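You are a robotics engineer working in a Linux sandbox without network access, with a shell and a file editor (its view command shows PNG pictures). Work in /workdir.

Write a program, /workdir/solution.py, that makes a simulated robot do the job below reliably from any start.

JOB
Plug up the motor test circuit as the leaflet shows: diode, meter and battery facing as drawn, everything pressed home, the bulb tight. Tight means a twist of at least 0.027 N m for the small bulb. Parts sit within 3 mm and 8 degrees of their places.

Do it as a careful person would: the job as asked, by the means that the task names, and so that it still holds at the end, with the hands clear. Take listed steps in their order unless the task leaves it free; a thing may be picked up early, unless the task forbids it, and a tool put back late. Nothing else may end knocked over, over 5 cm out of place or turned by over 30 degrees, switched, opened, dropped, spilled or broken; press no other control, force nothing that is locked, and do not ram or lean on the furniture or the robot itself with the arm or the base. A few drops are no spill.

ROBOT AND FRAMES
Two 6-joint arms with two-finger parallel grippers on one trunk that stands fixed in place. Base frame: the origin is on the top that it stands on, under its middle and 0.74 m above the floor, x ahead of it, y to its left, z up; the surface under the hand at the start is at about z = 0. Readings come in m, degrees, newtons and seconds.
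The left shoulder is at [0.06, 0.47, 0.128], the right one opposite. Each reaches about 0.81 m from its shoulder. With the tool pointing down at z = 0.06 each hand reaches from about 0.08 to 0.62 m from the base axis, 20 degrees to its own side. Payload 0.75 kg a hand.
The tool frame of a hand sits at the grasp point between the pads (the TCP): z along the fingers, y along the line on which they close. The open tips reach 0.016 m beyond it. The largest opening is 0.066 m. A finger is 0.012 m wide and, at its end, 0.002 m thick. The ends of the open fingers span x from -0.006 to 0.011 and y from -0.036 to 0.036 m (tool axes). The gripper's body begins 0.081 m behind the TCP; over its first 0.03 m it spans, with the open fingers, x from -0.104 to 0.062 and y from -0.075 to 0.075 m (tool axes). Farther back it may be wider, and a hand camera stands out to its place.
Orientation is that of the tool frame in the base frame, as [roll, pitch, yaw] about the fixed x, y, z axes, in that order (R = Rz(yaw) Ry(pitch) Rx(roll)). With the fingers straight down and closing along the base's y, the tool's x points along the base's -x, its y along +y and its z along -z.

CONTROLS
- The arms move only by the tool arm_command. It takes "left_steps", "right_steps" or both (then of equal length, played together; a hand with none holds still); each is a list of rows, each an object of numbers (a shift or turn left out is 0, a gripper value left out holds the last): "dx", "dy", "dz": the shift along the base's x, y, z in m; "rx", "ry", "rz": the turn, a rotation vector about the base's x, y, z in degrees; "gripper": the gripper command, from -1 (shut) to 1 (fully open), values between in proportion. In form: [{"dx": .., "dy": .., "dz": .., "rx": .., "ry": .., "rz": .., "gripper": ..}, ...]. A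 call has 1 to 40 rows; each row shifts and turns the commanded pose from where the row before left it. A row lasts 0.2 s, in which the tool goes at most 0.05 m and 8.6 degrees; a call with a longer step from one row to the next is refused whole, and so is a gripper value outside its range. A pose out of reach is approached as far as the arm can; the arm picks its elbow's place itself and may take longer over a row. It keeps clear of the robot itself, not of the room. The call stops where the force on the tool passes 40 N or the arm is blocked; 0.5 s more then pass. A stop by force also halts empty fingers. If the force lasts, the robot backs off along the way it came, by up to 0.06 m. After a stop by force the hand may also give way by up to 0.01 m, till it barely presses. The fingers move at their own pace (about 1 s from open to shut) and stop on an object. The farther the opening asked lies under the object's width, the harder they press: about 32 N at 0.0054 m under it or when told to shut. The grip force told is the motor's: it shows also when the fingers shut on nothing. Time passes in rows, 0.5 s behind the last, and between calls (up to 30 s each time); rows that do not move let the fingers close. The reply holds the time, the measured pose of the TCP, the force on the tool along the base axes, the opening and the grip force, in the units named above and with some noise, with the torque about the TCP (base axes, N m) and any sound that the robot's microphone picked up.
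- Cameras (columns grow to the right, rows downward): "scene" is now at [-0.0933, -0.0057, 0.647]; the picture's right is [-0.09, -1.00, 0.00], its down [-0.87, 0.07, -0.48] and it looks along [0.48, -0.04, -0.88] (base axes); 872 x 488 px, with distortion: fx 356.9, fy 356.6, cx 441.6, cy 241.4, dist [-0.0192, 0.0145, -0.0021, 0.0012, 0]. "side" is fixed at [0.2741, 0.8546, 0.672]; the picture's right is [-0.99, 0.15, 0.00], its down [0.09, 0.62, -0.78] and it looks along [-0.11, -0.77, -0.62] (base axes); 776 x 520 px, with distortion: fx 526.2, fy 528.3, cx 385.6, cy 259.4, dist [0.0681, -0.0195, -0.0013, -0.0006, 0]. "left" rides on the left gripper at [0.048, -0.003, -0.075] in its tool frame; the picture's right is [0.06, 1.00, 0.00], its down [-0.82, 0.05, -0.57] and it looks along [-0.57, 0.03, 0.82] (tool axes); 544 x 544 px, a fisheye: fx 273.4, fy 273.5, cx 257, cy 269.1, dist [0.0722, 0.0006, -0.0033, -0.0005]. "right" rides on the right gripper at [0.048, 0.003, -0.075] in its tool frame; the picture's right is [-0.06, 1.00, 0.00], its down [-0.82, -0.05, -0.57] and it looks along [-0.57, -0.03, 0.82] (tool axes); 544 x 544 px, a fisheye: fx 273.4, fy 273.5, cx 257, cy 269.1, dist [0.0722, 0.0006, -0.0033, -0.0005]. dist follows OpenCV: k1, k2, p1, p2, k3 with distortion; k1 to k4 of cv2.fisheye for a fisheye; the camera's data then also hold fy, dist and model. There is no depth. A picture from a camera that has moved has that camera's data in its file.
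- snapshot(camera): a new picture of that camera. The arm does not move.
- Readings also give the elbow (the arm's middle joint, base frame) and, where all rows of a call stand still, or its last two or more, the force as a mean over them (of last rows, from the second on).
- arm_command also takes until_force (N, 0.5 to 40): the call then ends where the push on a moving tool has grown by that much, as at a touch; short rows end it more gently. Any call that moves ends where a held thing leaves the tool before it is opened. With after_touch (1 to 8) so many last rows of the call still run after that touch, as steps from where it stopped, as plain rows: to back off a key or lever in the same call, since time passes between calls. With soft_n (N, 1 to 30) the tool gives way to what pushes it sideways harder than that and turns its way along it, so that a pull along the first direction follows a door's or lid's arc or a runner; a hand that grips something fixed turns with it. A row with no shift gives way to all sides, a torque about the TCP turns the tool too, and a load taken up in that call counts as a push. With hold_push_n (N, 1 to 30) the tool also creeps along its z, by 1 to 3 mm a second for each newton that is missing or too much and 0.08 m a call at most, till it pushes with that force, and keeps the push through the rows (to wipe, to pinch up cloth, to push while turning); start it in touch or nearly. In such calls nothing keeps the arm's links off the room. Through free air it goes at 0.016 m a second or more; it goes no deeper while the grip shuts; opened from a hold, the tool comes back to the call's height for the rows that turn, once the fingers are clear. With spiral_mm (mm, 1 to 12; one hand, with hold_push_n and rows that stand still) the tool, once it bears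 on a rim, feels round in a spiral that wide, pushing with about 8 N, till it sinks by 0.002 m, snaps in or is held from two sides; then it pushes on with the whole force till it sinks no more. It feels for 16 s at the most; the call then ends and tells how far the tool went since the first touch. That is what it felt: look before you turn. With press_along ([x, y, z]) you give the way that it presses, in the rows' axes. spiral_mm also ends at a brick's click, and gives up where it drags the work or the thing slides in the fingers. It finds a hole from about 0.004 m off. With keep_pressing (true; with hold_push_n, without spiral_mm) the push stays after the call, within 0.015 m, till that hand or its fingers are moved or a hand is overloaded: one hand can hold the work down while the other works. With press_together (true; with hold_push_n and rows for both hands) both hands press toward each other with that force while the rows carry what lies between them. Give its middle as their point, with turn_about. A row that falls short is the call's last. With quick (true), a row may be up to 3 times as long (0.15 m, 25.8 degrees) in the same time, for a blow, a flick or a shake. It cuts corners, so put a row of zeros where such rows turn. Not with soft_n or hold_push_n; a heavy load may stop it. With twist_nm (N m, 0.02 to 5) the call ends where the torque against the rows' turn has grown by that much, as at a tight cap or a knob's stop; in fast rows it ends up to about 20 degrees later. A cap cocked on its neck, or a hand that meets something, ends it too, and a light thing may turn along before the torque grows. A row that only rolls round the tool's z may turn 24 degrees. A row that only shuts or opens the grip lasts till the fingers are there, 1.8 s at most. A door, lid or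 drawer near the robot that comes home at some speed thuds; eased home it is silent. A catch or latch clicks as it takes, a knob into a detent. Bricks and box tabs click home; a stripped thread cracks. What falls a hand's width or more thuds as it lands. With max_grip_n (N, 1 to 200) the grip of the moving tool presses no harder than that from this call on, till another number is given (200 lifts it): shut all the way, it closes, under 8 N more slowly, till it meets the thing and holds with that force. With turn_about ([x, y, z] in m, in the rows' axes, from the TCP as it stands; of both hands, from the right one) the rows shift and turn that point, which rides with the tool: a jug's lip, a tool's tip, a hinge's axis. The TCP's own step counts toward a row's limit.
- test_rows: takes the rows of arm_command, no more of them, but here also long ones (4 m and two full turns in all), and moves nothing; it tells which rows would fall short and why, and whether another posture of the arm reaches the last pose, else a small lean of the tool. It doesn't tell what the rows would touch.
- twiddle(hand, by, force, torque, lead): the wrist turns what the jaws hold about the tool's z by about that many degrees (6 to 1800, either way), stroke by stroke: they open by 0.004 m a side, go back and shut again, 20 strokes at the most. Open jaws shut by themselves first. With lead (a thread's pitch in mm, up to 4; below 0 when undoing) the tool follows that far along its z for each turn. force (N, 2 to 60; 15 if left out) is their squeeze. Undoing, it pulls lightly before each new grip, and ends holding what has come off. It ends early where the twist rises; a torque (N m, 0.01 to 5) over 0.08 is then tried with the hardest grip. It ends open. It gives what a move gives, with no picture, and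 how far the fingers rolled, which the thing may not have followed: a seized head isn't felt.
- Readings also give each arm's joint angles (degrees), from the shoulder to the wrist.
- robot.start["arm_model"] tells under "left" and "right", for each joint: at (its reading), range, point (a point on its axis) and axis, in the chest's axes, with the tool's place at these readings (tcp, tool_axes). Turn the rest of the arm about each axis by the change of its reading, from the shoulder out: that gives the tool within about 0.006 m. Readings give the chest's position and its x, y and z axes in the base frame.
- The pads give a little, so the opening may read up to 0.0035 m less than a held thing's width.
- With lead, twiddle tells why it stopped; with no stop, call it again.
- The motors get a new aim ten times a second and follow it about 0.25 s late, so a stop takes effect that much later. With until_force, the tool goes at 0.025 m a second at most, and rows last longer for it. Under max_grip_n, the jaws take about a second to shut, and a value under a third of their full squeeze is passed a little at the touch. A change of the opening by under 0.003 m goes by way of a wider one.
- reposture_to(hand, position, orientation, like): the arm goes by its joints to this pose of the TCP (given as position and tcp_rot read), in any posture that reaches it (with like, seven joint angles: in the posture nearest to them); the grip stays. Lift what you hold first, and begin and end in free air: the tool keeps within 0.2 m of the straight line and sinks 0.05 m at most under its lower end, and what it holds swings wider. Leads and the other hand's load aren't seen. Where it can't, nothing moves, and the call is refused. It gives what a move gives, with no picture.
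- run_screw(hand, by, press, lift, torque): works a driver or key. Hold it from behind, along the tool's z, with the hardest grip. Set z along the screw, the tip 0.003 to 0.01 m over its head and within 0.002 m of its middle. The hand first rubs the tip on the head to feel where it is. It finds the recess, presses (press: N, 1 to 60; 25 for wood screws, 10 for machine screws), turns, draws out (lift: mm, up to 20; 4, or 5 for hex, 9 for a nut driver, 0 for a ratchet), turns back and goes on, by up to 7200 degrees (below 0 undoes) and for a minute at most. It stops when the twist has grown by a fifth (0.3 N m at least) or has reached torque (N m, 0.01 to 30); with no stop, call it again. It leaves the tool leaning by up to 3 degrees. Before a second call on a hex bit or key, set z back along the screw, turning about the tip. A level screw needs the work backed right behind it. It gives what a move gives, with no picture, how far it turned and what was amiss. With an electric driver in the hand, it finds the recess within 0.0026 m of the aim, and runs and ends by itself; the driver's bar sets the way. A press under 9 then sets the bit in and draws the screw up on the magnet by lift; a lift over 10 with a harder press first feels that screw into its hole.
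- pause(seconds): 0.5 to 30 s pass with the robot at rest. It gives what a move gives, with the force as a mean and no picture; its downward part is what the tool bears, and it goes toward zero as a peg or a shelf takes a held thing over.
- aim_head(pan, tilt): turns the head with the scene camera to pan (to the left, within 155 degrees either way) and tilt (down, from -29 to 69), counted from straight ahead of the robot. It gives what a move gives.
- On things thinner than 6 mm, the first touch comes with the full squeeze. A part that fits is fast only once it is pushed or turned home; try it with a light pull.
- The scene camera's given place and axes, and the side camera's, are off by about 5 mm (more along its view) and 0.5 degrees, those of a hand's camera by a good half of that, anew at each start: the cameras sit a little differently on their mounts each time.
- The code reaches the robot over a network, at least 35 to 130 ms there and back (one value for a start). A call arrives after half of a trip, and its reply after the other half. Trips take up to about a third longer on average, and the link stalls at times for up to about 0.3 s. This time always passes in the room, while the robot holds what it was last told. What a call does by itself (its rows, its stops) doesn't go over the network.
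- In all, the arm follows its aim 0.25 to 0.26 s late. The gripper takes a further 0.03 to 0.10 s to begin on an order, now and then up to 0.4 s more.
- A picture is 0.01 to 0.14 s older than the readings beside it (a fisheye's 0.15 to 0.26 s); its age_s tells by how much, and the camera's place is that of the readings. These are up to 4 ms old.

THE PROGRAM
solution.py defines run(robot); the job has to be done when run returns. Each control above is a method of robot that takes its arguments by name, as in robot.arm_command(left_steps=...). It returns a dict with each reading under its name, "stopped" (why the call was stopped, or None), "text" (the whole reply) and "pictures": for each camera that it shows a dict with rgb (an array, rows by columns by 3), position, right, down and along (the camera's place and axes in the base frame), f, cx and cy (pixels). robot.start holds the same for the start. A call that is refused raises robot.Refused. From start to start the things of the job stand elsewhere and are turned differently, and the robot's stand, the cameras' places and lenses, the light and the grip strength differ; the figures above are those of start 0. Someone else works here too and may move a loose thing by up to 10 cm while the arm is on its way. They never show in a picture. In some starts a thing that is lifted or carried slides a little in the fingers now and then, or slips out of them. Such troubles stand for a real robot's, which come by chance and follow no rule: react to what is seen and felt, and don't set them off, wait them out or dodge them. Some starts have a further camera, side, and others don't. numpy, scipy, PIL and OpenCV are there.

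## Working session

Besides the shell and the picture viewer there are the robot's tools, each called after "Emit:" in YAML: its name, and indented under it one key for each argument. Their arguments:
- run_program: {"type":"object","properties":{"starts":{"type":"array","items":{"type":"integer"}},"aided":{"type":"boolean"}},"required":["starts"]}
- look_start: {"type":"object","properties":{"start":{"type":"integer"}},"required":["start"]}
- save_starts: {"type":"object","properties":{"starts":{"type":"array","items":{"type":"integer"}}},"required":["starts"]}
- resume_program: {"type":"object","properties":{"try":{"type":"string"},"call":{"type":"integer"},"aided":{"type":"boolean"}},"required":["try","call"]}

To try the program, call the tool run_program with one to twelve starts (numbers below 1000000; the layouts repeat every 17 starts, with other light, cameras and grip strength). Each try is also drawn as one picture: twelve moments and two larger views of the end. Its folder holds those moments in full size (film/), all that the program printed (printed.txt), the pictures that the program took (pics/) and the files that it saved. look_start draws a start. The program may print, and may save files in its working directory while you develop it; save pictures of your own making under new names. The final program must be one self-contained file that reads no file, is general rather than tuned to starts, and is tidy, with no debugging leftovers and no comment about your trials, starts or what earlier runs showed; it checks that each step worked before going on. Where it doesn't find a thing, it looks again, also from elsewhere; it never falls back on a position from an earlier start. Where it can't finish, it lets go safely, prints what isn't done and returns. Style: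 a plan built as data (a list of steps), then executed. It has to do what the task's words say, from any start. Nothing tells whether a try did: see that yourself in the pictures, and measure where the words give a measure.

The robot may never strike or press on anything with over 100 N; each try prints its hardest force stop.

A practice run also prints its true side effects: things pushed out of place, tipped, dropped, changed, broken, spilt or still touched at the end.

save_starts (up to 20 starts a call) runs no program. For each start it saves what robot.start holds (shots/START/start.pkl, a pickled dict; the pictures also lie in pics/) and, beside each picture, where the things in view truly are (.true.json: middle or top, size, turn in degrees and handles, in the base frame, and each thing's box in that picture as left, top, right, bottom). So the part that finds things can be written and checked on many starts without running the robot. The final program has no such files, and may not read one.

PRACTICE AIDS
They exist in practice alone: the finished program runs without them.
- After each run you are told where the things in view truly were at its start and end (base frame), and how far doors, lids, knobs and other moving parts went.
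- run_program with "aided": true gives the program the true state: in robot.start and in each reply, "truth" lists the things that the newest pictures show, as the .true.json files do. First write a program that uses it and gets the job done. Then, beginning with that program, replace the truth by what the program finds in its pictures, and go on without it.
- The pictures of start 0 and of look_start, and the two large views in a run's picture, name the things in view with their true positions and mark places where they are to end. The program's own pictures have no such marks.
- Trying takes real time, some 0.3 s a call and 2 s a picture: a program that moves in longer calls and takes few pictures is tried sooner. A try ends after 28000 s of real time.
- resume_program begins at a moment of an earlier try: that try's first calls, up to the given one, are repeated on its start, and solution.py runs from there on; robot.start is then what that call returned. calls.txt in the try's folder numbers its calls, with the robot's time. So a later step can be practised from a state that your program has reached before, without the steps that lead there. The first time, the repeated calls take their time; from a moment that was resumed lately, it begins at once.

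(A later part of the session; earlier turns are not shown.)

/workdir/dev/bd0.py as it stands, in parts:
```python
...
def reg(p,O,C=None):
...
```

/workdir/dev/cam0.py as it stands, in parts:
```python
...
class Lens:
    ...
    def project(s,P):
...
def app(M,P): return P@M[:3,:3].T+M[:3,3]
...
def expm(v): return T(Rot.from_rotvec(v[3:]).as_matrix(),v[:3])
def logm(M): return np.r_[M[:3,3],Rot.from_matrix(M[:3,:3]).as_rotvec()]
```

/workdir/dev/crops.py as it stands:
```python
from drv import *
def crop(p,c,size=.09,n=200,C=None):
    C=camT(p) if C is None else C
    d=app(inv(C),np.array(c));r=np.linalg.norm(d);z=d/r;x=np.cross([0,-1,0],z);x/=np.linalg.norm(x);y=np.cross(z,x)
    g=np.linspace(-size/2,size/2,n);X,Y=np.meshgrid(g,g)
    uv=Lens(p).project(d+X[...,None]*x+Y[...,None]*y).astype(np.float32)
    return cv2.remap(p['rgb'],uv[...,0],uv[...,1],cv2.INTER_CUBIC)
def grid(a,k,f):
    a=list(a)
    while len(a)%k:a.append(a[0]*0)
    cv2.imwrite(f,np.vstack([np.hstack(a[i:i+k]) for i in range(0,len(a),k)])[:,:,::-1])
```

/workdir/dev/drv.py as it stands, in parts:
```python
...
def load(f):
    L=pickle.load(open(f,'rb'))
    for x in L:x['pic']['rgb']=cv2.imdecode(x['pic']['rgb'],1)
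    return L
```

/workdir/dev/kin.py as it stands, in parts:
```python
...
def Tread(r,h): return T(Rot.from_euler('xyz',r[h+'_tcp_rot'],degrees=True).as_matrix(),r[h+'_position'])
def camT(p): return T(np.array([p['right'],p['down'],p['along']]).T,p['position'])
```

```bash
cd /workdir; cat > /tmp/a.py <<'EOF'
import sys; sys.path.insert(0,'/workdir/dev')
from drv import *
L=load('runs/008_start0/log.pkl')
ims=[cv2.resize(x['pic']['rgb'],(int(400*x['pic']['rgb'].shape[1]/x['pic']['rgb'].shape[0]),400)) for x in L]
cv2.imwrite('v/a.png',np.vstack([np.hstack(ims[:3]),np.hstack(ims[3:])])[:,:,::-1])
S=pickle.load(open('runs/008_start0/sys.pkl','rb'))
def jac(h,q):
    M=fk(h,q);J=[]
    for i in range(6):
        N=fk(h,q+np.eye(6)[i]*1e-5);J.append(np.r_[N[:3,3]-M[:3,3],Rot.from_matrix(N[:3,:3]@M[:3,:3].T).as_rotvec()]/1e-5)
    return np.array(J).T
for i,x in enumerate(S[:134]):
    q=ik('right',x['M']);tau=jac('right',q).T@np.r_[x['F'],x['W']]
    if i%2==0:print(i,round(x['t'],1),np.round(np.degrees(x['qc']-S[0]['qc']),2)[:3],np.round(np.degrees(q-S[0]['qc']),2),np.round(tau,2),np.round((x['M']-fk('right',x['qc']))[:3,3]*1000,1))
EOF
python3 /tmp/a.py
```

```text
0 5.6 [0. 0. 0.] [-0.45 -0.29 -0.63  1.08  1.17 -0.29] [ 0.19 -2.56 -2.07  0.15 -0.15  0.05] [-0.5 -0.8  5.7]
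2 7.1 [0. 0. 0.] [-0.46 -0.28 -0.56  1.16  1.14 -0.33] [ 0.05 -1.41 -1.16  0.05 -0.03  0.06] [-0.8 -0.9  5.2]
4 8.7 [0. 0. 0.] [-0.43 -0.23 -0.54  1.1   1.15 -0.29] [ 0.27 -1.6  -1.02  0.14  0.16  0.02] [-0.9 -1.   4.7]
6 10.2 [0. 0. 0.] [-0.4  -0.23 -0.47  1.1   1.08 -0.25] [-0.24 -1.35 -0.68 -0.06  0.26  0.03] [-1.2 -0.9  4.3]
8 11.8 [0. 0. 0.] [-0.44 -0.13 -0.58  1.13  1.24 -0.4 ] [-0.15 -0.91 -0.23 -0.03  0.41  0.  ] [-1.  -1.1  4.1]
10 13.4 [0. 0. 0.] [-0.44 -0.14 -0.49  1.13  1.15 -0.4 ] [-0.21 -1.47 -0.46 -0.07  0.49  0.03] [-1.1 -1.2  3.7]
12 14.9 [0. 0. 0.] [-0.42 -0.14 -0.41  1.13  1.07 -0.38] [-0.24 -0.92  0.16 -0.11  0.71 -0.02] [-1.3 -1.2  3.3]
14 16.5 [-0.12  0.    0.  ] [-0.39 -0.1  -0.42  1.07  1.12 -0.34] [-0.29 -1.73 -1.17 -0.07  0.11  0.05] [-2.2 -0.7  3. ]
16 18.0 [-0.36  0.    0.  ] [-0.64 -0.08 -0.38  1.07  1.07 -0.79] [ 0.18 -0.64 -0.08  0.13  0.31  0.05] [-2.1 -0.8  2.6]
18 19.6 [-0.6  0.   0. ] [-0.99 -0.12 -0.29  1.16  0.72 -0.87] [ 0.36 -1.71 -2.1   0.12 -0.61  0.02] [-1.2 -0.5  2.5]
20 21.2 [-0.84  0.    0.  ] [-1.3  -0.03 -0.27  1.16  0.62 -0.98] [ 0.69 -2.07 -2.73  0.34 -0.88  0.05] [-0.6 -0.6  1.7]
22 22.7 [-0.96  0.    0.  ] [-1.3  -0.04 -0.21  1.02  0.58 -0.74] [ 0.51 -0.84 -0.04  0.29  0.24 -0.  ] [-1.1 -0.4  1.4]
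24 24.3 [-0.96  0.    0.  ] [-1.28  0.01 -0.27  0.96  0.67 -0.71] [ 0.35 -0.17  0.61  0.23  0.45  0.02] [-1.1 -0.5  1.3]
26 25.8 [-0.84  0.    0.  ] [-1.33  0.03 -0.25  1.04  0.7  -0.68] [-0.01 -0.56 -0.04  0.05  0.19 -0.02] [-0.3 -1.3  1.1]
28 27.5 [-0.6  0.   0. ] [-1.25  0.05 -0.28  1.14  1.26 -0.71] [ 0.16  1.2   3.56 -0.02  2.04 -0.  ] [-0.6 -3.4  1.1]
30 29.0 [-0.36  0.    0.  ] [-0.98  0.08 -0.35  1.14  1.3  -0.74] [-0.21  0.64  2.13 -0.15  1.42  0.01] [-0.6 -3.1  1.2]
32 30.6 [-0.12  0.    0.  ] [-0.85  0.08 -0.29  1.2   1.16 -0.83] [-0.24 -0.86 -0.35 -0.17  0.29  0.01] [ 0.1 -3.3  0.9]
34 32.2 [0.12 0.   0.  ] [-0.6   0.11 -0.33  1.2   1.16 -0.78] [-0.26 -0.57 -0.22 -0.17  0.26 -0.02] [ 0.1 -3.2  0.8]
36 33.7 [0.36 0.   0.  ] [-0.41  0.09 -0.27  1.2   1.13 -0.79] [-0.44 -0.63 -0.58 -0.23  0.03  0.01] [ 0.4 -3.5  0.7]
38 35.3 [0.6 0.  0. ] [-0.21  0.12 -0.27  1.2   1.11 -0.79] [ 0.22 -1.08 -0.49  0.05  0.3  -0.02] [ 0.7 -3.6  0.5]
40 36.8 [0.84 0.   0.  ] [ 0.08  0.15 -0.32  1.2   1.11 -0.79] [-0.22  0.11  1.56 -0.14  1.23 -0.01] [ 0.4 -3.2  0.4]
42 38.4 [0.96 0.   0.  ] [ 0.26  0.12 -0.31  1.11  1.09 -0.8 ] [-0.38 -0.09  1.75 -0.2   1.45 -0.03] [ 0.4 -3.1  0.7]
44 39.9 [0.96 0.   0.  ] [ 0.27  0.15 -0.37  1.11  1.11 -0.79] [-0.39  0.48  1.87 -0.22  1.29  0.  ] [ 0.4 -2.9  0.7]
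46 41.5 [0.84 0.   0.  ] [ 0.28  0.18 -0.42  1.11  1.13 -0.77] [-0.17 -0.31  0.37 -0.15  0.51 -0.02] [-0.5 -2.1  0.7]
48 43.0 [0.6 0.  0. ] [ 0.28  0.17 -0.38  1.11  1.1  -0.78] [ 0.37 -0.88 -0.77  0.13 -0.04  0.03] [-2.1 -1.1  0.6]
50 44.6 [0.36 0.   0.  ] [ 0.03  0.15 -0.28  1.11  1.02 -0.83] [ 0.35  0.16  1.06  0.09  0.76 -0.01] [-2.1 -1.3  0.2]
52 46.2 [0.12 0.   0.  ] [-0.16  0.25 -0.43  1.2   1.13 -0.84] [0.34 0.2  0.4  0.14 0.38 0.  ] [-2.6 -0.7  0.2]
54 47.8 [ 0.  -0.3  0. ] [-0.31  0.23 -0.41  1.14  1.2  -0.77] [ 0.6   0.6   1.38  0.16  0.57 -0.05] [-2.5 -1.3 -2.3]
56 49.5 [ 0.  -0.9  0. ] [-0.35  0.22 -0.29  1.11  0.96 -0.81] [ 0.01 -0.84 -4.06  0.04 -2.58  0.01] [-2.1 -1.5 -7.8]
58 51.1 [ 0.  -1.5  0. ] [-0.43  0.18 -0.22  1.17  0.85 -0.91] [ 0.51 -0.31 -4.48  0.3  -3.17  0.01] [ -1.8  -1.9 -12.7]
60 52.6 [ 0.  -2.1  0. ] [-0.39  0.1  -0.2   1.14  1.14 -0.85] [-0.05  2.94  1.23 -0.06 -0.51 -0.  ] [ -2.7  -2.7 -17.1]
62 54.2 [ 0.  -2.4  0. ] [-0.39 -0.04 -0.33  1.17  1.18 -0.76] [ 0.42  2.57  0.88  0.09 -0.59  0.03] [ -2.5  -2.2 -17.8]
64 55.8 [ 0.  -2.4  0. ] [-0.44 -0.05 -0.44  1.23  1.22 -0.82] [-0.03  2.67  0.75 -0.11 -0.73  0.  ] [ -2.1  -2.  -17.2]
66 57.3 [ 0.  -2.1  0. ] [-0.45 -0.11 -0.5   1.24  0.98 -0.84] [-0.06 -0.81 -5.17 -0.05 -3.45  0.01] [ -1.4  -1.1 -13.9]
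68 58.9 [ 0.  -1.5  0. ] [-0.44 -0.18 -0.41  1.02  0.92 -0.88] [ 0.24  0.04 -2.19  0.01 -1.62 -0.02] [-0.8 -1.6 -8.8]
70 60.4 [ 0.  -0.9  0. ] [-0.48 -0.21 -0.4   1.24  0.98 -0.97] [ 0.11 -1.34 -3.38  0.   -1.84  0.02] [-1.2 -1.3 -3.7]
72 62.0 [ 0.  -0.3  0. ] [-0.49 -0.19 -0.39  1.24  0.95 -0.88] [-0.04 -1.28 -2.28 -0.01 -0.93  0.01] [-1.  -1.1  1.1]
74 63.5 [0.  0.3 0. ] [-0.5  -0.03 -0.15  1.09  0.94 -0.95] [0.14 0.43 3.07 0.08 1.98 0.01] [-1.  -2.2  3.6]
76 65.1 [0.  0.9 0. ] [-0.48  0.51 -0.21  1.1   0.95 -0.93] [ 0.23  0.56  2.63  0.1   1.54 -0.01] [-1.  -1.8  4.3]
78 66.7 [0.  1.5 0. ] [-0.51  1.34 -0.11  1.13  1.02 -0.96] [-0.11  1.18  4.88 -0.09  3.03  0.01] [-1.4 -2.6  2. ]
80 68.2 [0.  2.1 0. ] [-0.5   1.62 -0.07  1.13  0.71 -0.96] [-0.21 -0.23  1.98 -0.07  1.45  0.03] [-0.7 -1.6  4.5]
82 69.8 [0.  2.4 0. ] [-0.53  1.87 -0.11  1.18  0.77 -0.99] [-0.12 -1.71 -0.98  0.02  0.26 -0.01] [-0.7 -1.6  5. ]
84 71.3 [0.  2.4 0. ] [-0.51  1.91 -0.09  1.12  0.79 -0.96] [-0.27 -1.57 -0.72 -0.08  0.4   0.04] [-0.8 -1.8  4.6]
86 72.9 [0.  2.1 0. ] [-0.52  1.94 -0.05  1.14  0.87 -0.98] [-0.44  1.34  3.81 -0.21  2.07  0.  ] [-1.1 -2.4  1.8]
88 74.5 [0.  1.5 0. ] [-0.54  1.95 -0.12  1.16  1.07 -0.99] [ 0.34  1.28  2.8   0.06  1.32 -0.03] [-1.6 -3.1 -2.9]
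90 76.0 [0.  0.9 0. ] [-0.51  1.93 -0.13  1.12  0.81 -0.96] [ 0.39 -1.18 -3.75  0.12 -2.16 -0.01] [-1.3 -2.6 -7.8]
92 77.6 [0.  0.3 0. ] [-0.55  1.9  -0.19  1.15  0.69 -1.01] [ 0.1  -0.46 -4.43  0.1  -3.04 -0.03] [ -0.9  -2.4 -12.1]
94 79.1 [ 0.   0.  -0.3] [-0.49  1.81 -0.15  1.09  0.81 -0.93] [ 0.03  2.01  0.18  0.   -0.93 -0.01] [ -2.4  -4.  -15.6]
96 80.8 [ 0.   0.  -0.9] [-0.49  1.79 -0.99  1.2   1.01 -0.96] [ 0.09  2.68  2.26 -0.01  0.32  0.03] [ -2.3  -3.3 -14.4]
98 82.3 [ 0.   0.  -1.5] [-0.48  1.69 -1.32  1.27  1.   -0.87] [ 0.11  2.78  2.44 -0.04  0.76  0.06] [ -3.2  -4.  -15. ]
100 83.9 [ 0.   0.  -2.1] [-0.48  1.72 -2.07  1.12  0.88 -0.94] [-0.04  3.    2.69  0.04  0.49  0.  ] [ -2.1  -3.4 -14.6]
102 85.5 [ 0.   0.  -2.4] [-0.51  1.7  -2.64  1.16  1.26 -0.97] [ 0.17  2.38  2.2   0.06  0.38 -0.01] [ -2.   -3.4 -13.1]
104 87.0 [ 0.   0.  -2.4] [-0.49  1.62 -2.63  1.13  1.18 -0.95] [-0.    2.43  2.16 -0.02  0.37 -0.01] [ -1.9  -3.2 -12.5]
106 88.6 [ 0.   0.  -2.1] [-0.5   1.59 -2.65  1.17  1.01 -0.97] [-0.6  -0.77 -4.69 -0.17 -3.17 -0.  ] [ -0.7  -1.5 -10.6]
108 90.1 [ 0.   0.  -1.5] [-0.46  1.51 -1.89  1.12  0.92 -0.93] [-0.06  1.57 -0.38  0.05 -1.27  0.01] [ -1.1  -1.7 -10.6]
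110 91.7 [ 0.   0.  -0.9] [-0.51  1.54 -1.67  1.11  1.03 -0.96] [-0.4   0.37 -2.33 -0.09 -2.25 -0.03] [-0.  -0.8 -8.9]
112 93.2 [ 0.   0.  -0.3] [-0.5   1.44 -1.09  1.1   0.9  -0.96] [ 0.17 -0.52 -3.57  0.13 -2.69 -0.02] [ 0.3 -0.4 -7.9]
114 94.8 [0.  0.  0.3] [-0.5   1.45 -0.52  1.22  1.02 -0.98] [ 0.19 -0.51 -4.01  0.05 -3.12  0.03] [-0.3 -0.3 -7.8]
116 96.3 [0.  0.  0.9] [-0.49  1.37  0.49  1.2   0.81 -0.96] [-0.4  -1.05 -4.74 -0.01 -3.12  0.04] [-1.  -1.3 -9.1]
118 97.9 [0.  0.  1.5] [-0.48  1.42  1.05  1.1   0.87 -0.91] [ 0.1  -0.57 -4.36  0.15 -3.16  0.03] [-0.9 -1.5 -9.2]
120 99.5 [0.  0.  2.1] [-0.48  1.4   1.69  1.05  0.83 -0.89] [-0.07 -0.62 -4.59  0.09 -3.02  0.03] [-0.8 -1.7 -9.1]
122 101.0 [0.  0.  2.4] [-0.44  1.36  1.89  0.99  0.75 -0.93] [-0.54 -1.09 -4.19 -0.11 -2.79  0.  ] [-0.5 -1.  -8.4]
124 102.6 [0.  0.  2.4] [-0.44  1.31  1.98  0.99  0.71 -0.92] [ 0.24 -0.34 -3.33  0.2  -2.51 -0.01] [-0.7 -1.2 -8.4]
126 104.1 [0.  0.  2.1] [-0.47  1.15  2.21  1.03  0.91 -0.96] [-0.05  2.09  2.57  0.02  0.72 -0.02] [-2.4 -3.9 -9.6]
128 105.7 [0.  0.  1.5] [-0.47  1.13  1.94  1.27  0.89 -1.03] [-0.17  2.57  2.98 -0.07  1.05  0.01] [ -3.9  -4.6 -11.1]
130 107.3 [0.  0.  0.9] [-0.49  1.16  1.08  1.29  0.99 -1.07] [-0.24  2.69  3.1  -0.11  1.19  0.02] [ -3.2  -3.9 -10.2]
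132 108.8 [0.  0.  0.3] [-0.5   1.2   0.18  1.03  1.17 -1.03] [ 0.17  2.93  4.04  0.09  1.71 -0.02] [-1.9 -3.8 -9.2]
```

View /workdir/v/a.png

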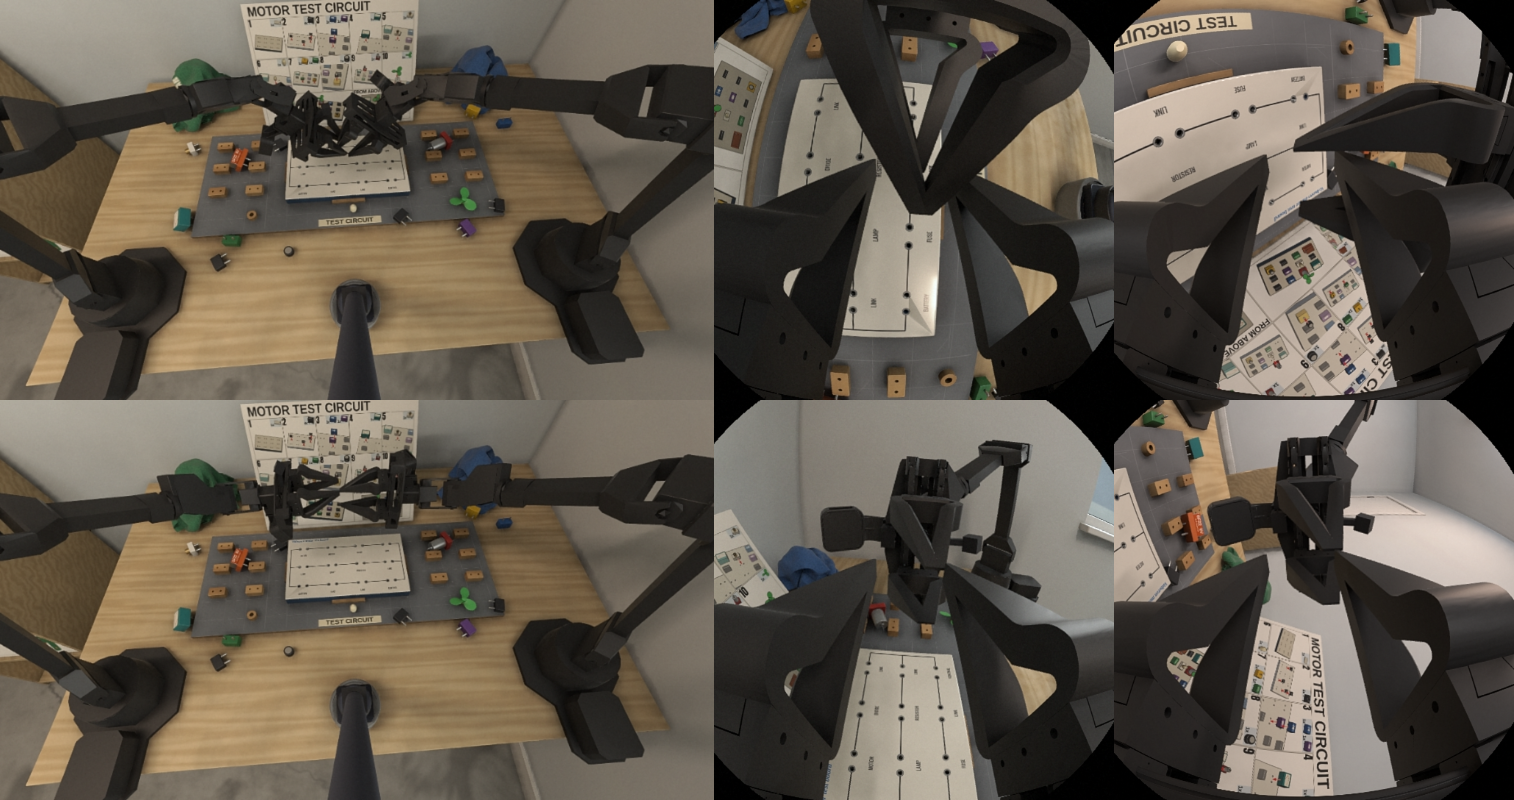

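```bash
cd /workdir; cat > dev/cal0.py <<'EOF'
from drv import *
from bd0 import reg,S
import sys
from scipy.optimize import least_squares
def board_of(k):
    tr=json.load(open(f'/workdir/shots/{k}/pics/000_scene.true.json'))['things']
    p=[t for t in tr if 'propeller' in t['name']][0]['centre'];return T(rz(-np.pi/2),[p[0]+.116,p[1]+.27,.036])
if __name__=='__main__':
    out={}
    for k in range(17):
        L=load(f'/workdir/data/s{k}.pkl');O=board_of(k);obs=[]
        for i,x in enumerate(L):
            if x['cam']=='scene':continue
            if x['tag'] not in('board',):continue
            r=reg(x['pic'],O)
            if r is None or r[3]>.3 or len(r[1])<8:continue
            h=x['cam'];M=Tread(x['r'],h)
            obs.append(dict(i=i,h=h,q=ik(h,M),K=inv(M)@camT(x['pic']),C=r[0],n=len(r[1]),F=x['r'][h+'_force'],idx=r[1],uv=r[2],lens=Lens(x['pic'])))
        out[k]=obs;print(k,len(obs),[o['n'] for o in obs])
    pickle.dump(out,open('/workdir/data/boardobs.pkl','wb'))
EOF
cd dev; time python3 cal0.py
```

```text
0 12 [22, 24, 18, 18, 10, 17, 23, 24, 17, 18, 11, 18]
1 10 [22, 24, 17, 18, 12, 16, 22, 24, 17, 11]
2 11 [23, 23, 17, 19, 12, 23, 23, 18, 20, 11, 18]
3 12 [24, 23, 17, 20, 12, 16, 24, 23, 17, 19, 12, 18]
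4 12 [23, 24, 18, 19, 11, 17, 24, 23, 17, 19, 13, 20]
5 12 [23, 22, 17, 21, 13, 17, 23, 23, 18, 18, 10, 18]
6 12 [22, 23, 17, 20, 9, 16, 23, 23, 17, 18, 11, 18]
7 11 [23, 23, 18, 12, 10, 24, 24, 17, 16, 14, 21]
8 12 [22, 23, 17, 20, 11, 16, 24, 23, 17, 20, 12, 18]
9 12 [24, 23, 18, 19, 12, 16, 24, 22, 17, 22, 12, 17]
10 12 [18, 23, 17, 19, 11, 16, 23, 23, 18, 20, 12, 18]
11 10 [23, 23, 18, 20, 23, 23, 18, 19, 13, 18]
12 12 [23, 23, 18, 19, 10, 14, 23, 23, 17, 19, 12, 18]
13 12 [23, 23, 18, 19, 12, 15, 23, 24, 18, 19, 12, 20]
14 11 [24, 22, 17, 19, 12, 17, 24, 22, 17, 20, 12]
15 12 [24, 22, 19, 22, 12, 19, 24, 22, 18, 21, 12, 20]
16 12 [22, 20, 18, 20, 12, 18, 24, 22, 18, 21, 11, 19]
real	1m8.901s
user	1m5.382s
sys	0m6.057s
```

```bash
cd /workdir/dev; cat > /tmp/a.py <<'EOF'
import sys; sys.path.insert(0,'/workdir/dev')
from cal0 import *
D=pickle.load(open('/workdir/data/boardobs.pkl','rb'))
def jac(h,q):
    M=fk(h,q);J=[]
    for i in range(6):
        N=fk(h,q+np.eye(6)[i]*1e-5);J.append(np.r_[N[:3,3]-M[:3,3],Rot.from_matrix(N[:3,:3]@M[:3,:3].T).as_rotvec()]/1e-5)
    return np.array(J).T
def pot(h,q):
    M=fk(h,q);w=M[:3,3]-L3*M[:3,2];e=L1*np.cos(q[1]+BEND)
    return .8*e/2+.9*(e+w[2])/2+.9*(w[2]+.09*M[2,2])
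def grav(h,q): return np.array([(pot(h,q+np.eye(6)[i]*1e-5)-pot(h,q))/1e-5 for i in range(6)])*9.81
for k in D:
    for o in D[k]:o['g']=grav(o['h'],o['q'])
def model(x,o,G):
    a=x[6:24] if o['h']=='left' else x[24:42]
    q=o['q']+a[:6]+(a[12:18]+G[:6])*o['g']
    return T(rz(x[2]),[x[0],x[1],0])@T(p=x[3:6]*[0,0,1])@fk(o['h'],q)@T(p=[0,0,G[6]])@o['K']@expm(a[6:12])
def res(x,obs,G):
    r=[]
    for o in obs:
        P=inv(o['K']);e=logm(inv(o['C']@P)@model(x,o,G)@P);r.append(e)
    return np.array(r)
W=np.array([1/.0005]*3+[1/.002]*3)
def fit(obs,G,sg):
    pr=np.r_[.002,.002,.002,1,1,.001,np.tile(np.r_[[.04]*6,[.003]*3,[.005]*3,sg],2)]
    x=np.zeros(42)
    for it in range(3):
        f=lambda x:np.r_[(res(x,obs,G)*W).ravel(),x/pr]
        r=f(x);J=np.array([(f(x+np.eye(42)[i]*1e-6)-r)/1e-6 for i in range(42)]).T
        x-=np.linalg.lstsq(J,r,rcond=None)[0]
    # leave one out
    r=f(x);Hh=J@np.linalg.solve(J.T@J,J.T);loo=[np.linalg.solve(np.eye(6)-Hh[6*i:6*i+6,6*i:6*i+6],r[6*i:6*i+6])/W for i in range(len(obs))]
    return x,np.array(loo),res(x,obs,G)
for name,sg in(('plain',[1e-7]*6),('sag',[1e-7,.005,.005,.02,.02,1e-7])):
    X=[];E=[];R=[]
    for k in D:
        x,loo,r=fit(D[k],np.zeros(7),sg);X.append(x);E.append(loo);R.append(r)
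    X=np.array(X);E=np.vstack(E);R=np.vstack(R);u=[1000]*3+[57.3]*3
    print(name,'fit',np.sqrt((R**2).mean(0))*u,'loo',np.sqrt((E**2).mean(0))*u,'max',np.abs(E).max(0)*u)
    print(' glob',X[:,:6].mean(0)*1000,X[:,:6].std(0)*1000)
    for a in(X[:,6:24],X[:,24:42]):
        u=[57.3]*6+[1000]*3+[57.3]*3+[57.3]*6
        print(np.round(a.mean(0)*u,2));print(np.round(a.std(0)*u,2))
EOF
time python3 /tmp/a.py
```

```text
plain fit [0.2656 0.2112 0.3481 0.0822 0.0843 0.044 ] loo [0.5215 0.5664 0.6132 0.1457 0.1357 0.0656] max [3.1184 3.4546 4.5729 0.6357 0.4839 0.3104]
 glob [ 1.1903  0.2185  0.2811 -0.      0.     -0.0577] [2.9194 1.0965 4.3449 0.     0.     0.5359]
[-0.11  0.13 -0.22  0.23  0.56 -0.65  0.48  0.37  0.83 -0.06  0.06  0.05 -0.    0.   -0.    0.   -0.    0.  ]
[1.05 0.5  0.6  2.15 1.57 2.09 1.75 1.48 3.29 0.17 0.12 0.09 0.   0.   0.   0.   0.   0.  ]
[ 0.05 -0.04  0.08 -0.28  0.26  0.55  0.27 -0.24 -1.46 -0.09  0.04  0.04  0.    0.    0.   -0.    0.    0.  ]
[0.69 0.46 0.51 1.65 1.41 2.2  1.09 1.79 2.34 0.16 0.16 0.1  0.   0.   0.   0.   0.   0.  ]
sag fit [0.2411 0.2261 0.2642 0.0704 0.0692 0.0409] loo [0.5451 0.6359 0.5735 0.185  0.1675 0.0656] max [2.2223 3.6536 3.9836 0.7773 0.6247 0.3122]
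 glob [ 1.1043  0.4558  0.5214  0.     -0.     -0.0343] [2.8283 1.0637 4.1257 0.     0.     0.5947]
[-0.1   0.42 -0.23  0.22  0.57 -0.65  0.5   0.47  0.68 -0.06  0.06  0.05 -0.    0.03  0.02  0.19 -0.14  0.  ]
[1.08 1.03 0.55 2.16 1.59 2.07 1.72 1.49 3.23 0.17 0.11 0.09 0.   0.06 0.07 0.28 0.47 0.  ]
[ 0.03 -0.07  0.26 -0.28  0.27  0.54  0.26 -0.32 -1.32 -0.09  0.05  0.04  0.    0.    0.04 -0.14  0.02  0.  ]
[0.67 0.76 0.38 1.66 1.45 2.19 1.1  1.81 2.39 0.15 0.16 0.1  0.   0.05 0.07 0.13 0.21 0.  ]
real	0m6.736s
user	0m6.906s
sys	0m0.032s
```

```bash
cd /workdir/dev; cat > cal1.py <<'EOF'
from cal0 import *
D=pickle.load(open('/workdir/data/boardobs.pkl','rb'))
def tool(x,h,q):
    a=x[4:16] if h=='left' else x[16:28]
    return T(rz(x[2]),[x[0],x[1],x[3]])@fk(h,q+a[:6])
def eye(x,h,K): return K@expm((x[4:16] if h=='left' else x[16:28])[6:])
W=np.array([1/.0005]*3+[1/.002]*3)
def fit(obs):
    pr=np.r_[.005,.005,.005,.001,np.tile(np.r_[[.015]*3,[.04]*3,[.003]*3,[.005]*3],2)];x=np.zeros(28)
    def f(x):
        return np.r_[np.concatenate([logm(inv(o['C']@inv(o['K']))@tool(x,o['h'],o['q'])@eye(x,o['h'],o['K'])@inv(o['K']))*W for o in obs]),x/pr]
    return least_squares(f,x,x_scale=pr).x
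if __name__=='__main__':
  for k in range(17):
    x=fit(D[k]);L=pickle.load(open(f'/workdir/data/s{k}.pkl','rb'));O=board_of(k)
    for v in L:
        h=v['cam']
        if h=='scene':v['C']=camT(v['pic']);continue
        M=Tread(v['r'],h);v['tool']=tool(x,h,ik(h,M));v['K']=eye(x,h,inv(M)@camT(v['pic']));v['C']=v['tool']@v['K']
    L[0]['O']=O;L[0]['x']=x
    pickle.dump(L,open(f'/workdir/data/s{k}.pkl','wb'));print(k,O[:2,3],x[:4]*1000)
EOF
python3 cal1.py; cat > /tmp/a.py <<'EOF'
import sys; sys.path.insert(0,'/workdir/dev')
from drv import *
acc=[]
for k in range(17):
    L=load(f'/workdir/data/s{k}.pkl');O=L[0]['O'];B=T(p=[O[0,3],O[1,3],0])
    xs=np.arange(.2,-.2,-.0005);ys=np.arange(.42,-.42,-.0005);Y,X=np.meshgrid(ys,xs)
    P=np.stack([X,Y,np.full_like(X,float(sys.argv[1]))],-1);best=np.zeros(X.shape)-1;out=np.zeros(X.shape+(3,),np.uint8)
    for v in L:
        if v['tag'] not in('survey','board'):continue
        Pc=app(inv(v['C'])@B,P);uv=Lens(v['pic']).project(Pc).astype(np.float32)
        s=(v['C'][2,3]/np.linalg.norm(Pc,axis=-1))*((uv[...,1]<215)|(abs(uv[...,0]-257)<70)&(uv[...,1]<400))*(np.hypot(uv[...,0]-257,uv[...,1]-269)<260)
        im=cv2.remap(v['pic']['rgb'],uv[...,0],uv[...,1],1);m=s>best;out[m]=im[m];best=np.maximum(best,s)
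    acc.append(out)
m=np.median(np.array(acc),0).astype(np.uint8);m=cv2.convertScaleAbs(m,alpha=1.3)
for i in range(0,1680,100):cv2.putText(m,'%.2f'%(.42-i*.0005),(i,12),0,.4,(255,0,0));cv2.line(m,(i,14),(i,24),(255,0,0))
for i in range(0,800,100):cv2.putText(m,'%.2f'%(.2-i*.0005),(12,i),0,.4,(255,0,0));cv2.line(m,(0,i),(10,i),(255,0,0))
cv2.imwrite('/workdir/v/a.png',m[:,:,::-1])
EOF
python3 /tmp/a.py .027
```

```text
0 [0.34 0.  ] [ 6.0185  0.7157 -6.2886 -0.2342]
1 [ 0.29 -0.05] [ 7.3878  0.2924 13.5197  0.5632]
2 [ 0.29 -0.05] [-2.3474  1.9064  0.9848 -0.531 ]
3 [0.34 0.  ] [-0.5836 -0.4156  2.3708 -0.3528]
4 [ 0.29 -0.05] [-0.8887  1.7174  3.3482 -0.3418]
5 [0.34 0.  ] [ 3.365  -3.2573 13.0549  0.507 ]
6 [0.34 0.  ] [ 2.8519  0.3835 -2.9019  0.5948]
7 [0.34 0.  ] [-2.3309  0.5573  3.4197  0.6648]
8 [ 0.29 -0.05] [-1.9619 -0.2251  0.247  -0.1045]
9 [0.34 0.  ] [-2.2505  0.1179 -9.0709  0.1336]
10 [ 0.29 -0.05] [ 4.6739  0.6677  4.5445 -0.6555]
11 [0.34 0.  ] [  5.1368   2.4246 -13.7767  -0.4888]
12 [0.34 0.  ] [ 1.5097  0.0981 -8.8628  0.4178]
13 [0.34 0.  ] [ 5.7752 -2.5688  4.5093 -0.137 ]
14 [0.34 0.  ] [ 2.9205 -0.1944  0.3876 -0.1283]
15 [0.24 0.  ] [-4.9137 -0.7136  7.1393 -0.6529]
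16 [0.34 0.  ] [ 2.0813  2.2169 -7.5647 -1.1676]
```

View /workdir/v/a.png

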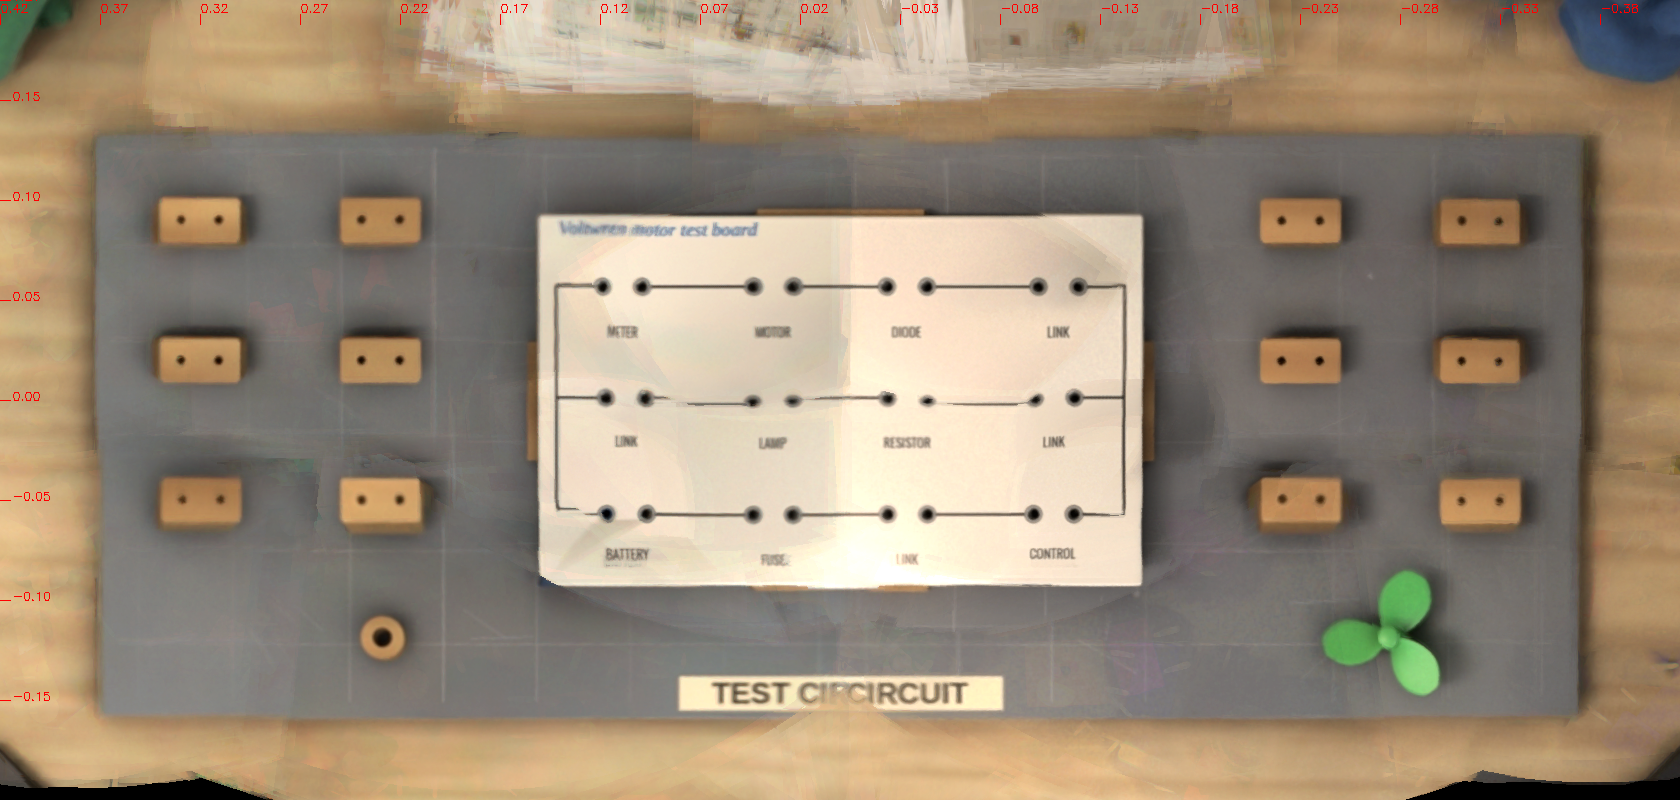

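```bash
cd /workdir/dev; cat > /tmp/a.py <<'EOF'
import sys; sys.path.insert(0,'/workdir/dev')
from drv import *
def plane(v,K,f,a,b):
    A,B=np.meshgrid(a,b);uv=Lens(v['pic']).project(app(inv(K),f(A,B))).astype(np.float32)
    im=cv2.remap(v['pic']['rgb'],uv[...,0],uv[...,1],cv2.INTER_CUBIC);im=(255*(im/255.)**.6).astype(np.uint8)
    for i,x in enumerate(a):
        if abs(x*100-round(x*100))<1e-6:im[::4,i]=(255,0,0) if abs(x)<1e-6 else (0,255,255)
    for i,x in enumerate(b):
        if abs(x*100-round(x*100))<1e-6:im[i,::4]=(255,0,0) if abs(x)<1e-6 else (0,255,255)
    return im
rows=[]
for k in(0,5):
    L=load(f'/workdir/data/s{k}.pkl');r=[]
    for h in SIDE:
        v=[v for v in L if v['cam']==h and v['tag']=='board'][0]
        for s in(-1,1):r.append(plane(v,v['K'],lambda A,B:np.stack([A,0*A+s*.033,B],-1),np.arange(-160,160)/4000,np.arange(-320,120)/4000))
    rows.append(np.hstack(r))
cv2.imwrite('/workdir/v/a.png',np.vstack(rows)[:,:,::-1])
L=load('/workdir/runs/008_start3/log.pkl')
ims=[(255*(cv2.resize(x['pic']['rgb'],(816,816),interpolation=cv2.INTER_CUBIC)/255.)**.6).astype(np.uint8) for x in L[1:3]]
cv2.imwrite('/workdir/v/b.png',np.hstack(ims)[:,:,::-1])
EOF
python3 /tmp/a.py
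```

```text
(no output)
```

View /workdir/v/a.png

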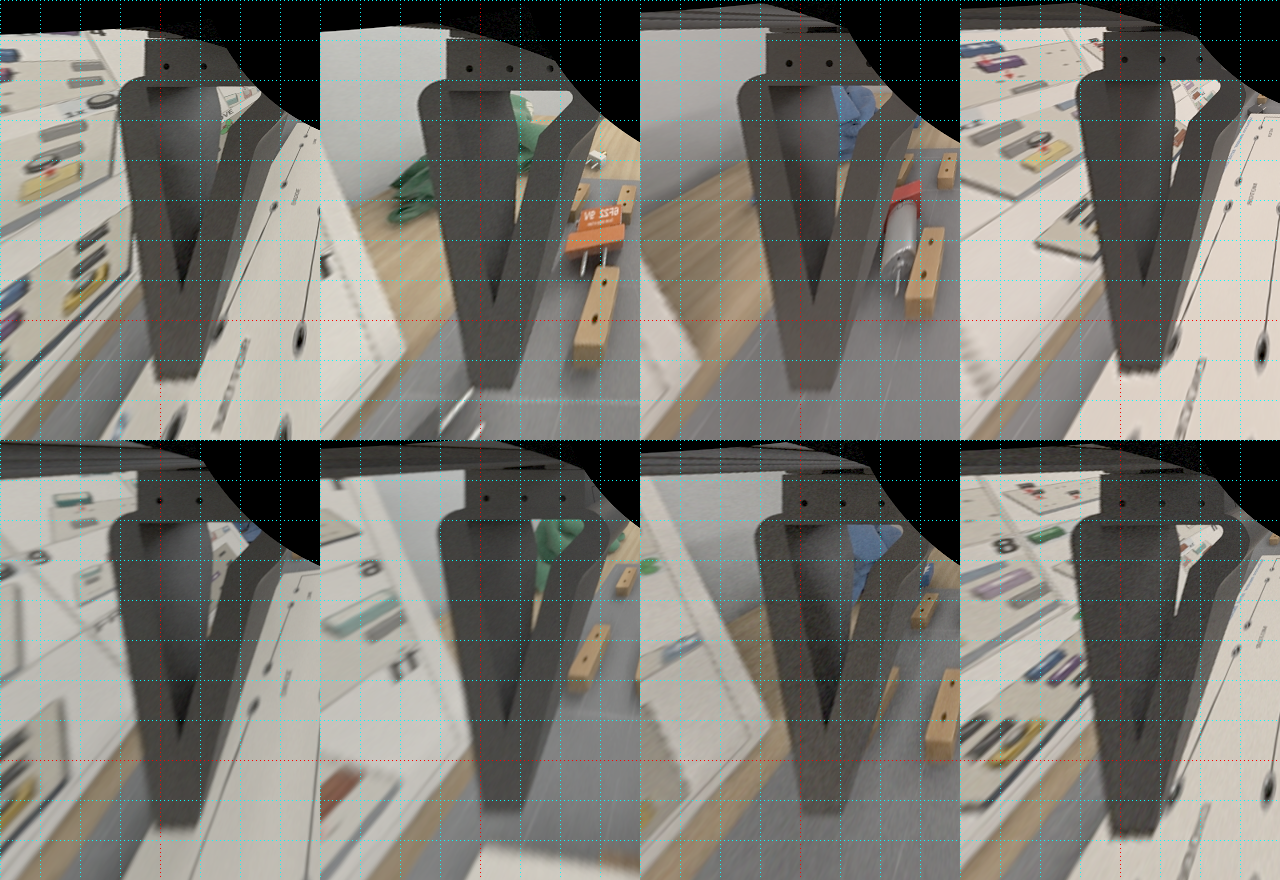

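View /workdir/v/b.png

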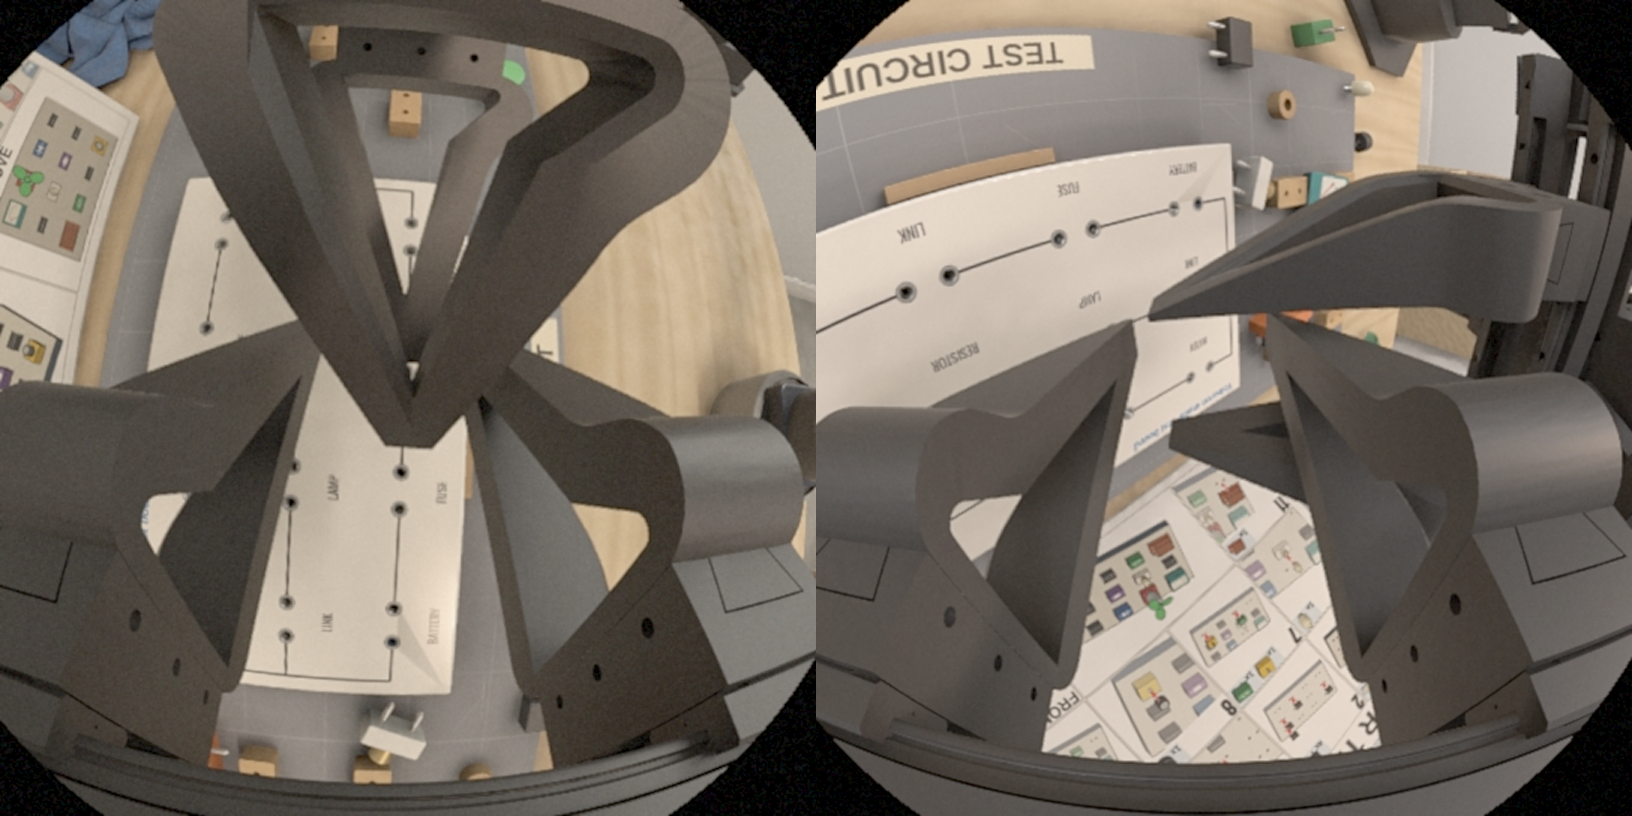

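```bash
cd /workdir/dev; cat > /tmp/a.py <<'EOF'
import sys; sys.path.insert(0,'/workdir/dev')
from crops import *
names=sys.argv[2].split(',');N=int(sys.argv[3])
got={n:[] for n in names}
for k in range(17):
    L=load(f'/workdir/data/s{k}.pkl')
    for v in L:
        if v['tag'][0]!='part':continue
        t=v['tag'][1]
        for n in names:
            if n in t['name'] and not(n=='bulb' and 'holder' in t['name']):
                c=np.array(t['centre']);s=max(t['size'])*1.45
                im=crop(v['pic'],c,s,270,v['C']);im=(255*(im/255.)**.8).astype(np.uint8)
                sharp=cv2.Laplacian(cv2.GaussianBlur(v['pic']['rgb'],(0,0),.8),cv2.CV_32F).std()
                cv2.putText(im,'%d t%d y%d'%(k,t['tilt'],t['yaw']),(2,12),0,.45,(255,0,0));got[n].append((sharp,t['tilt']//30,im))
out=[]
for n in names:
    g=sorted(got[n],key=lambda x:-x[0]);sel=[];seen={}
    for lim in(2,99):
        for i,x in enumerate(g):
            if len(sel)<N and seen.get(x[1],0)<lim and i not in sel:sel.append(i);seen[x[1]]=seen.get(x[1],0)+1
    out+=[g[i][2] for i in sel]
grid(out,6,sys.argv[1])
EOF
python3 /tmp/a.py /workdir/v/a.png battery,motor 12; python3 /tmp/a.py /workdir/v/b.png speed,holder,bulb,knob 6;python3 /tmp/a.py /workdir/v/c.png diode,resistor,fuse,propeller 6
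```

```text
(no output)
```

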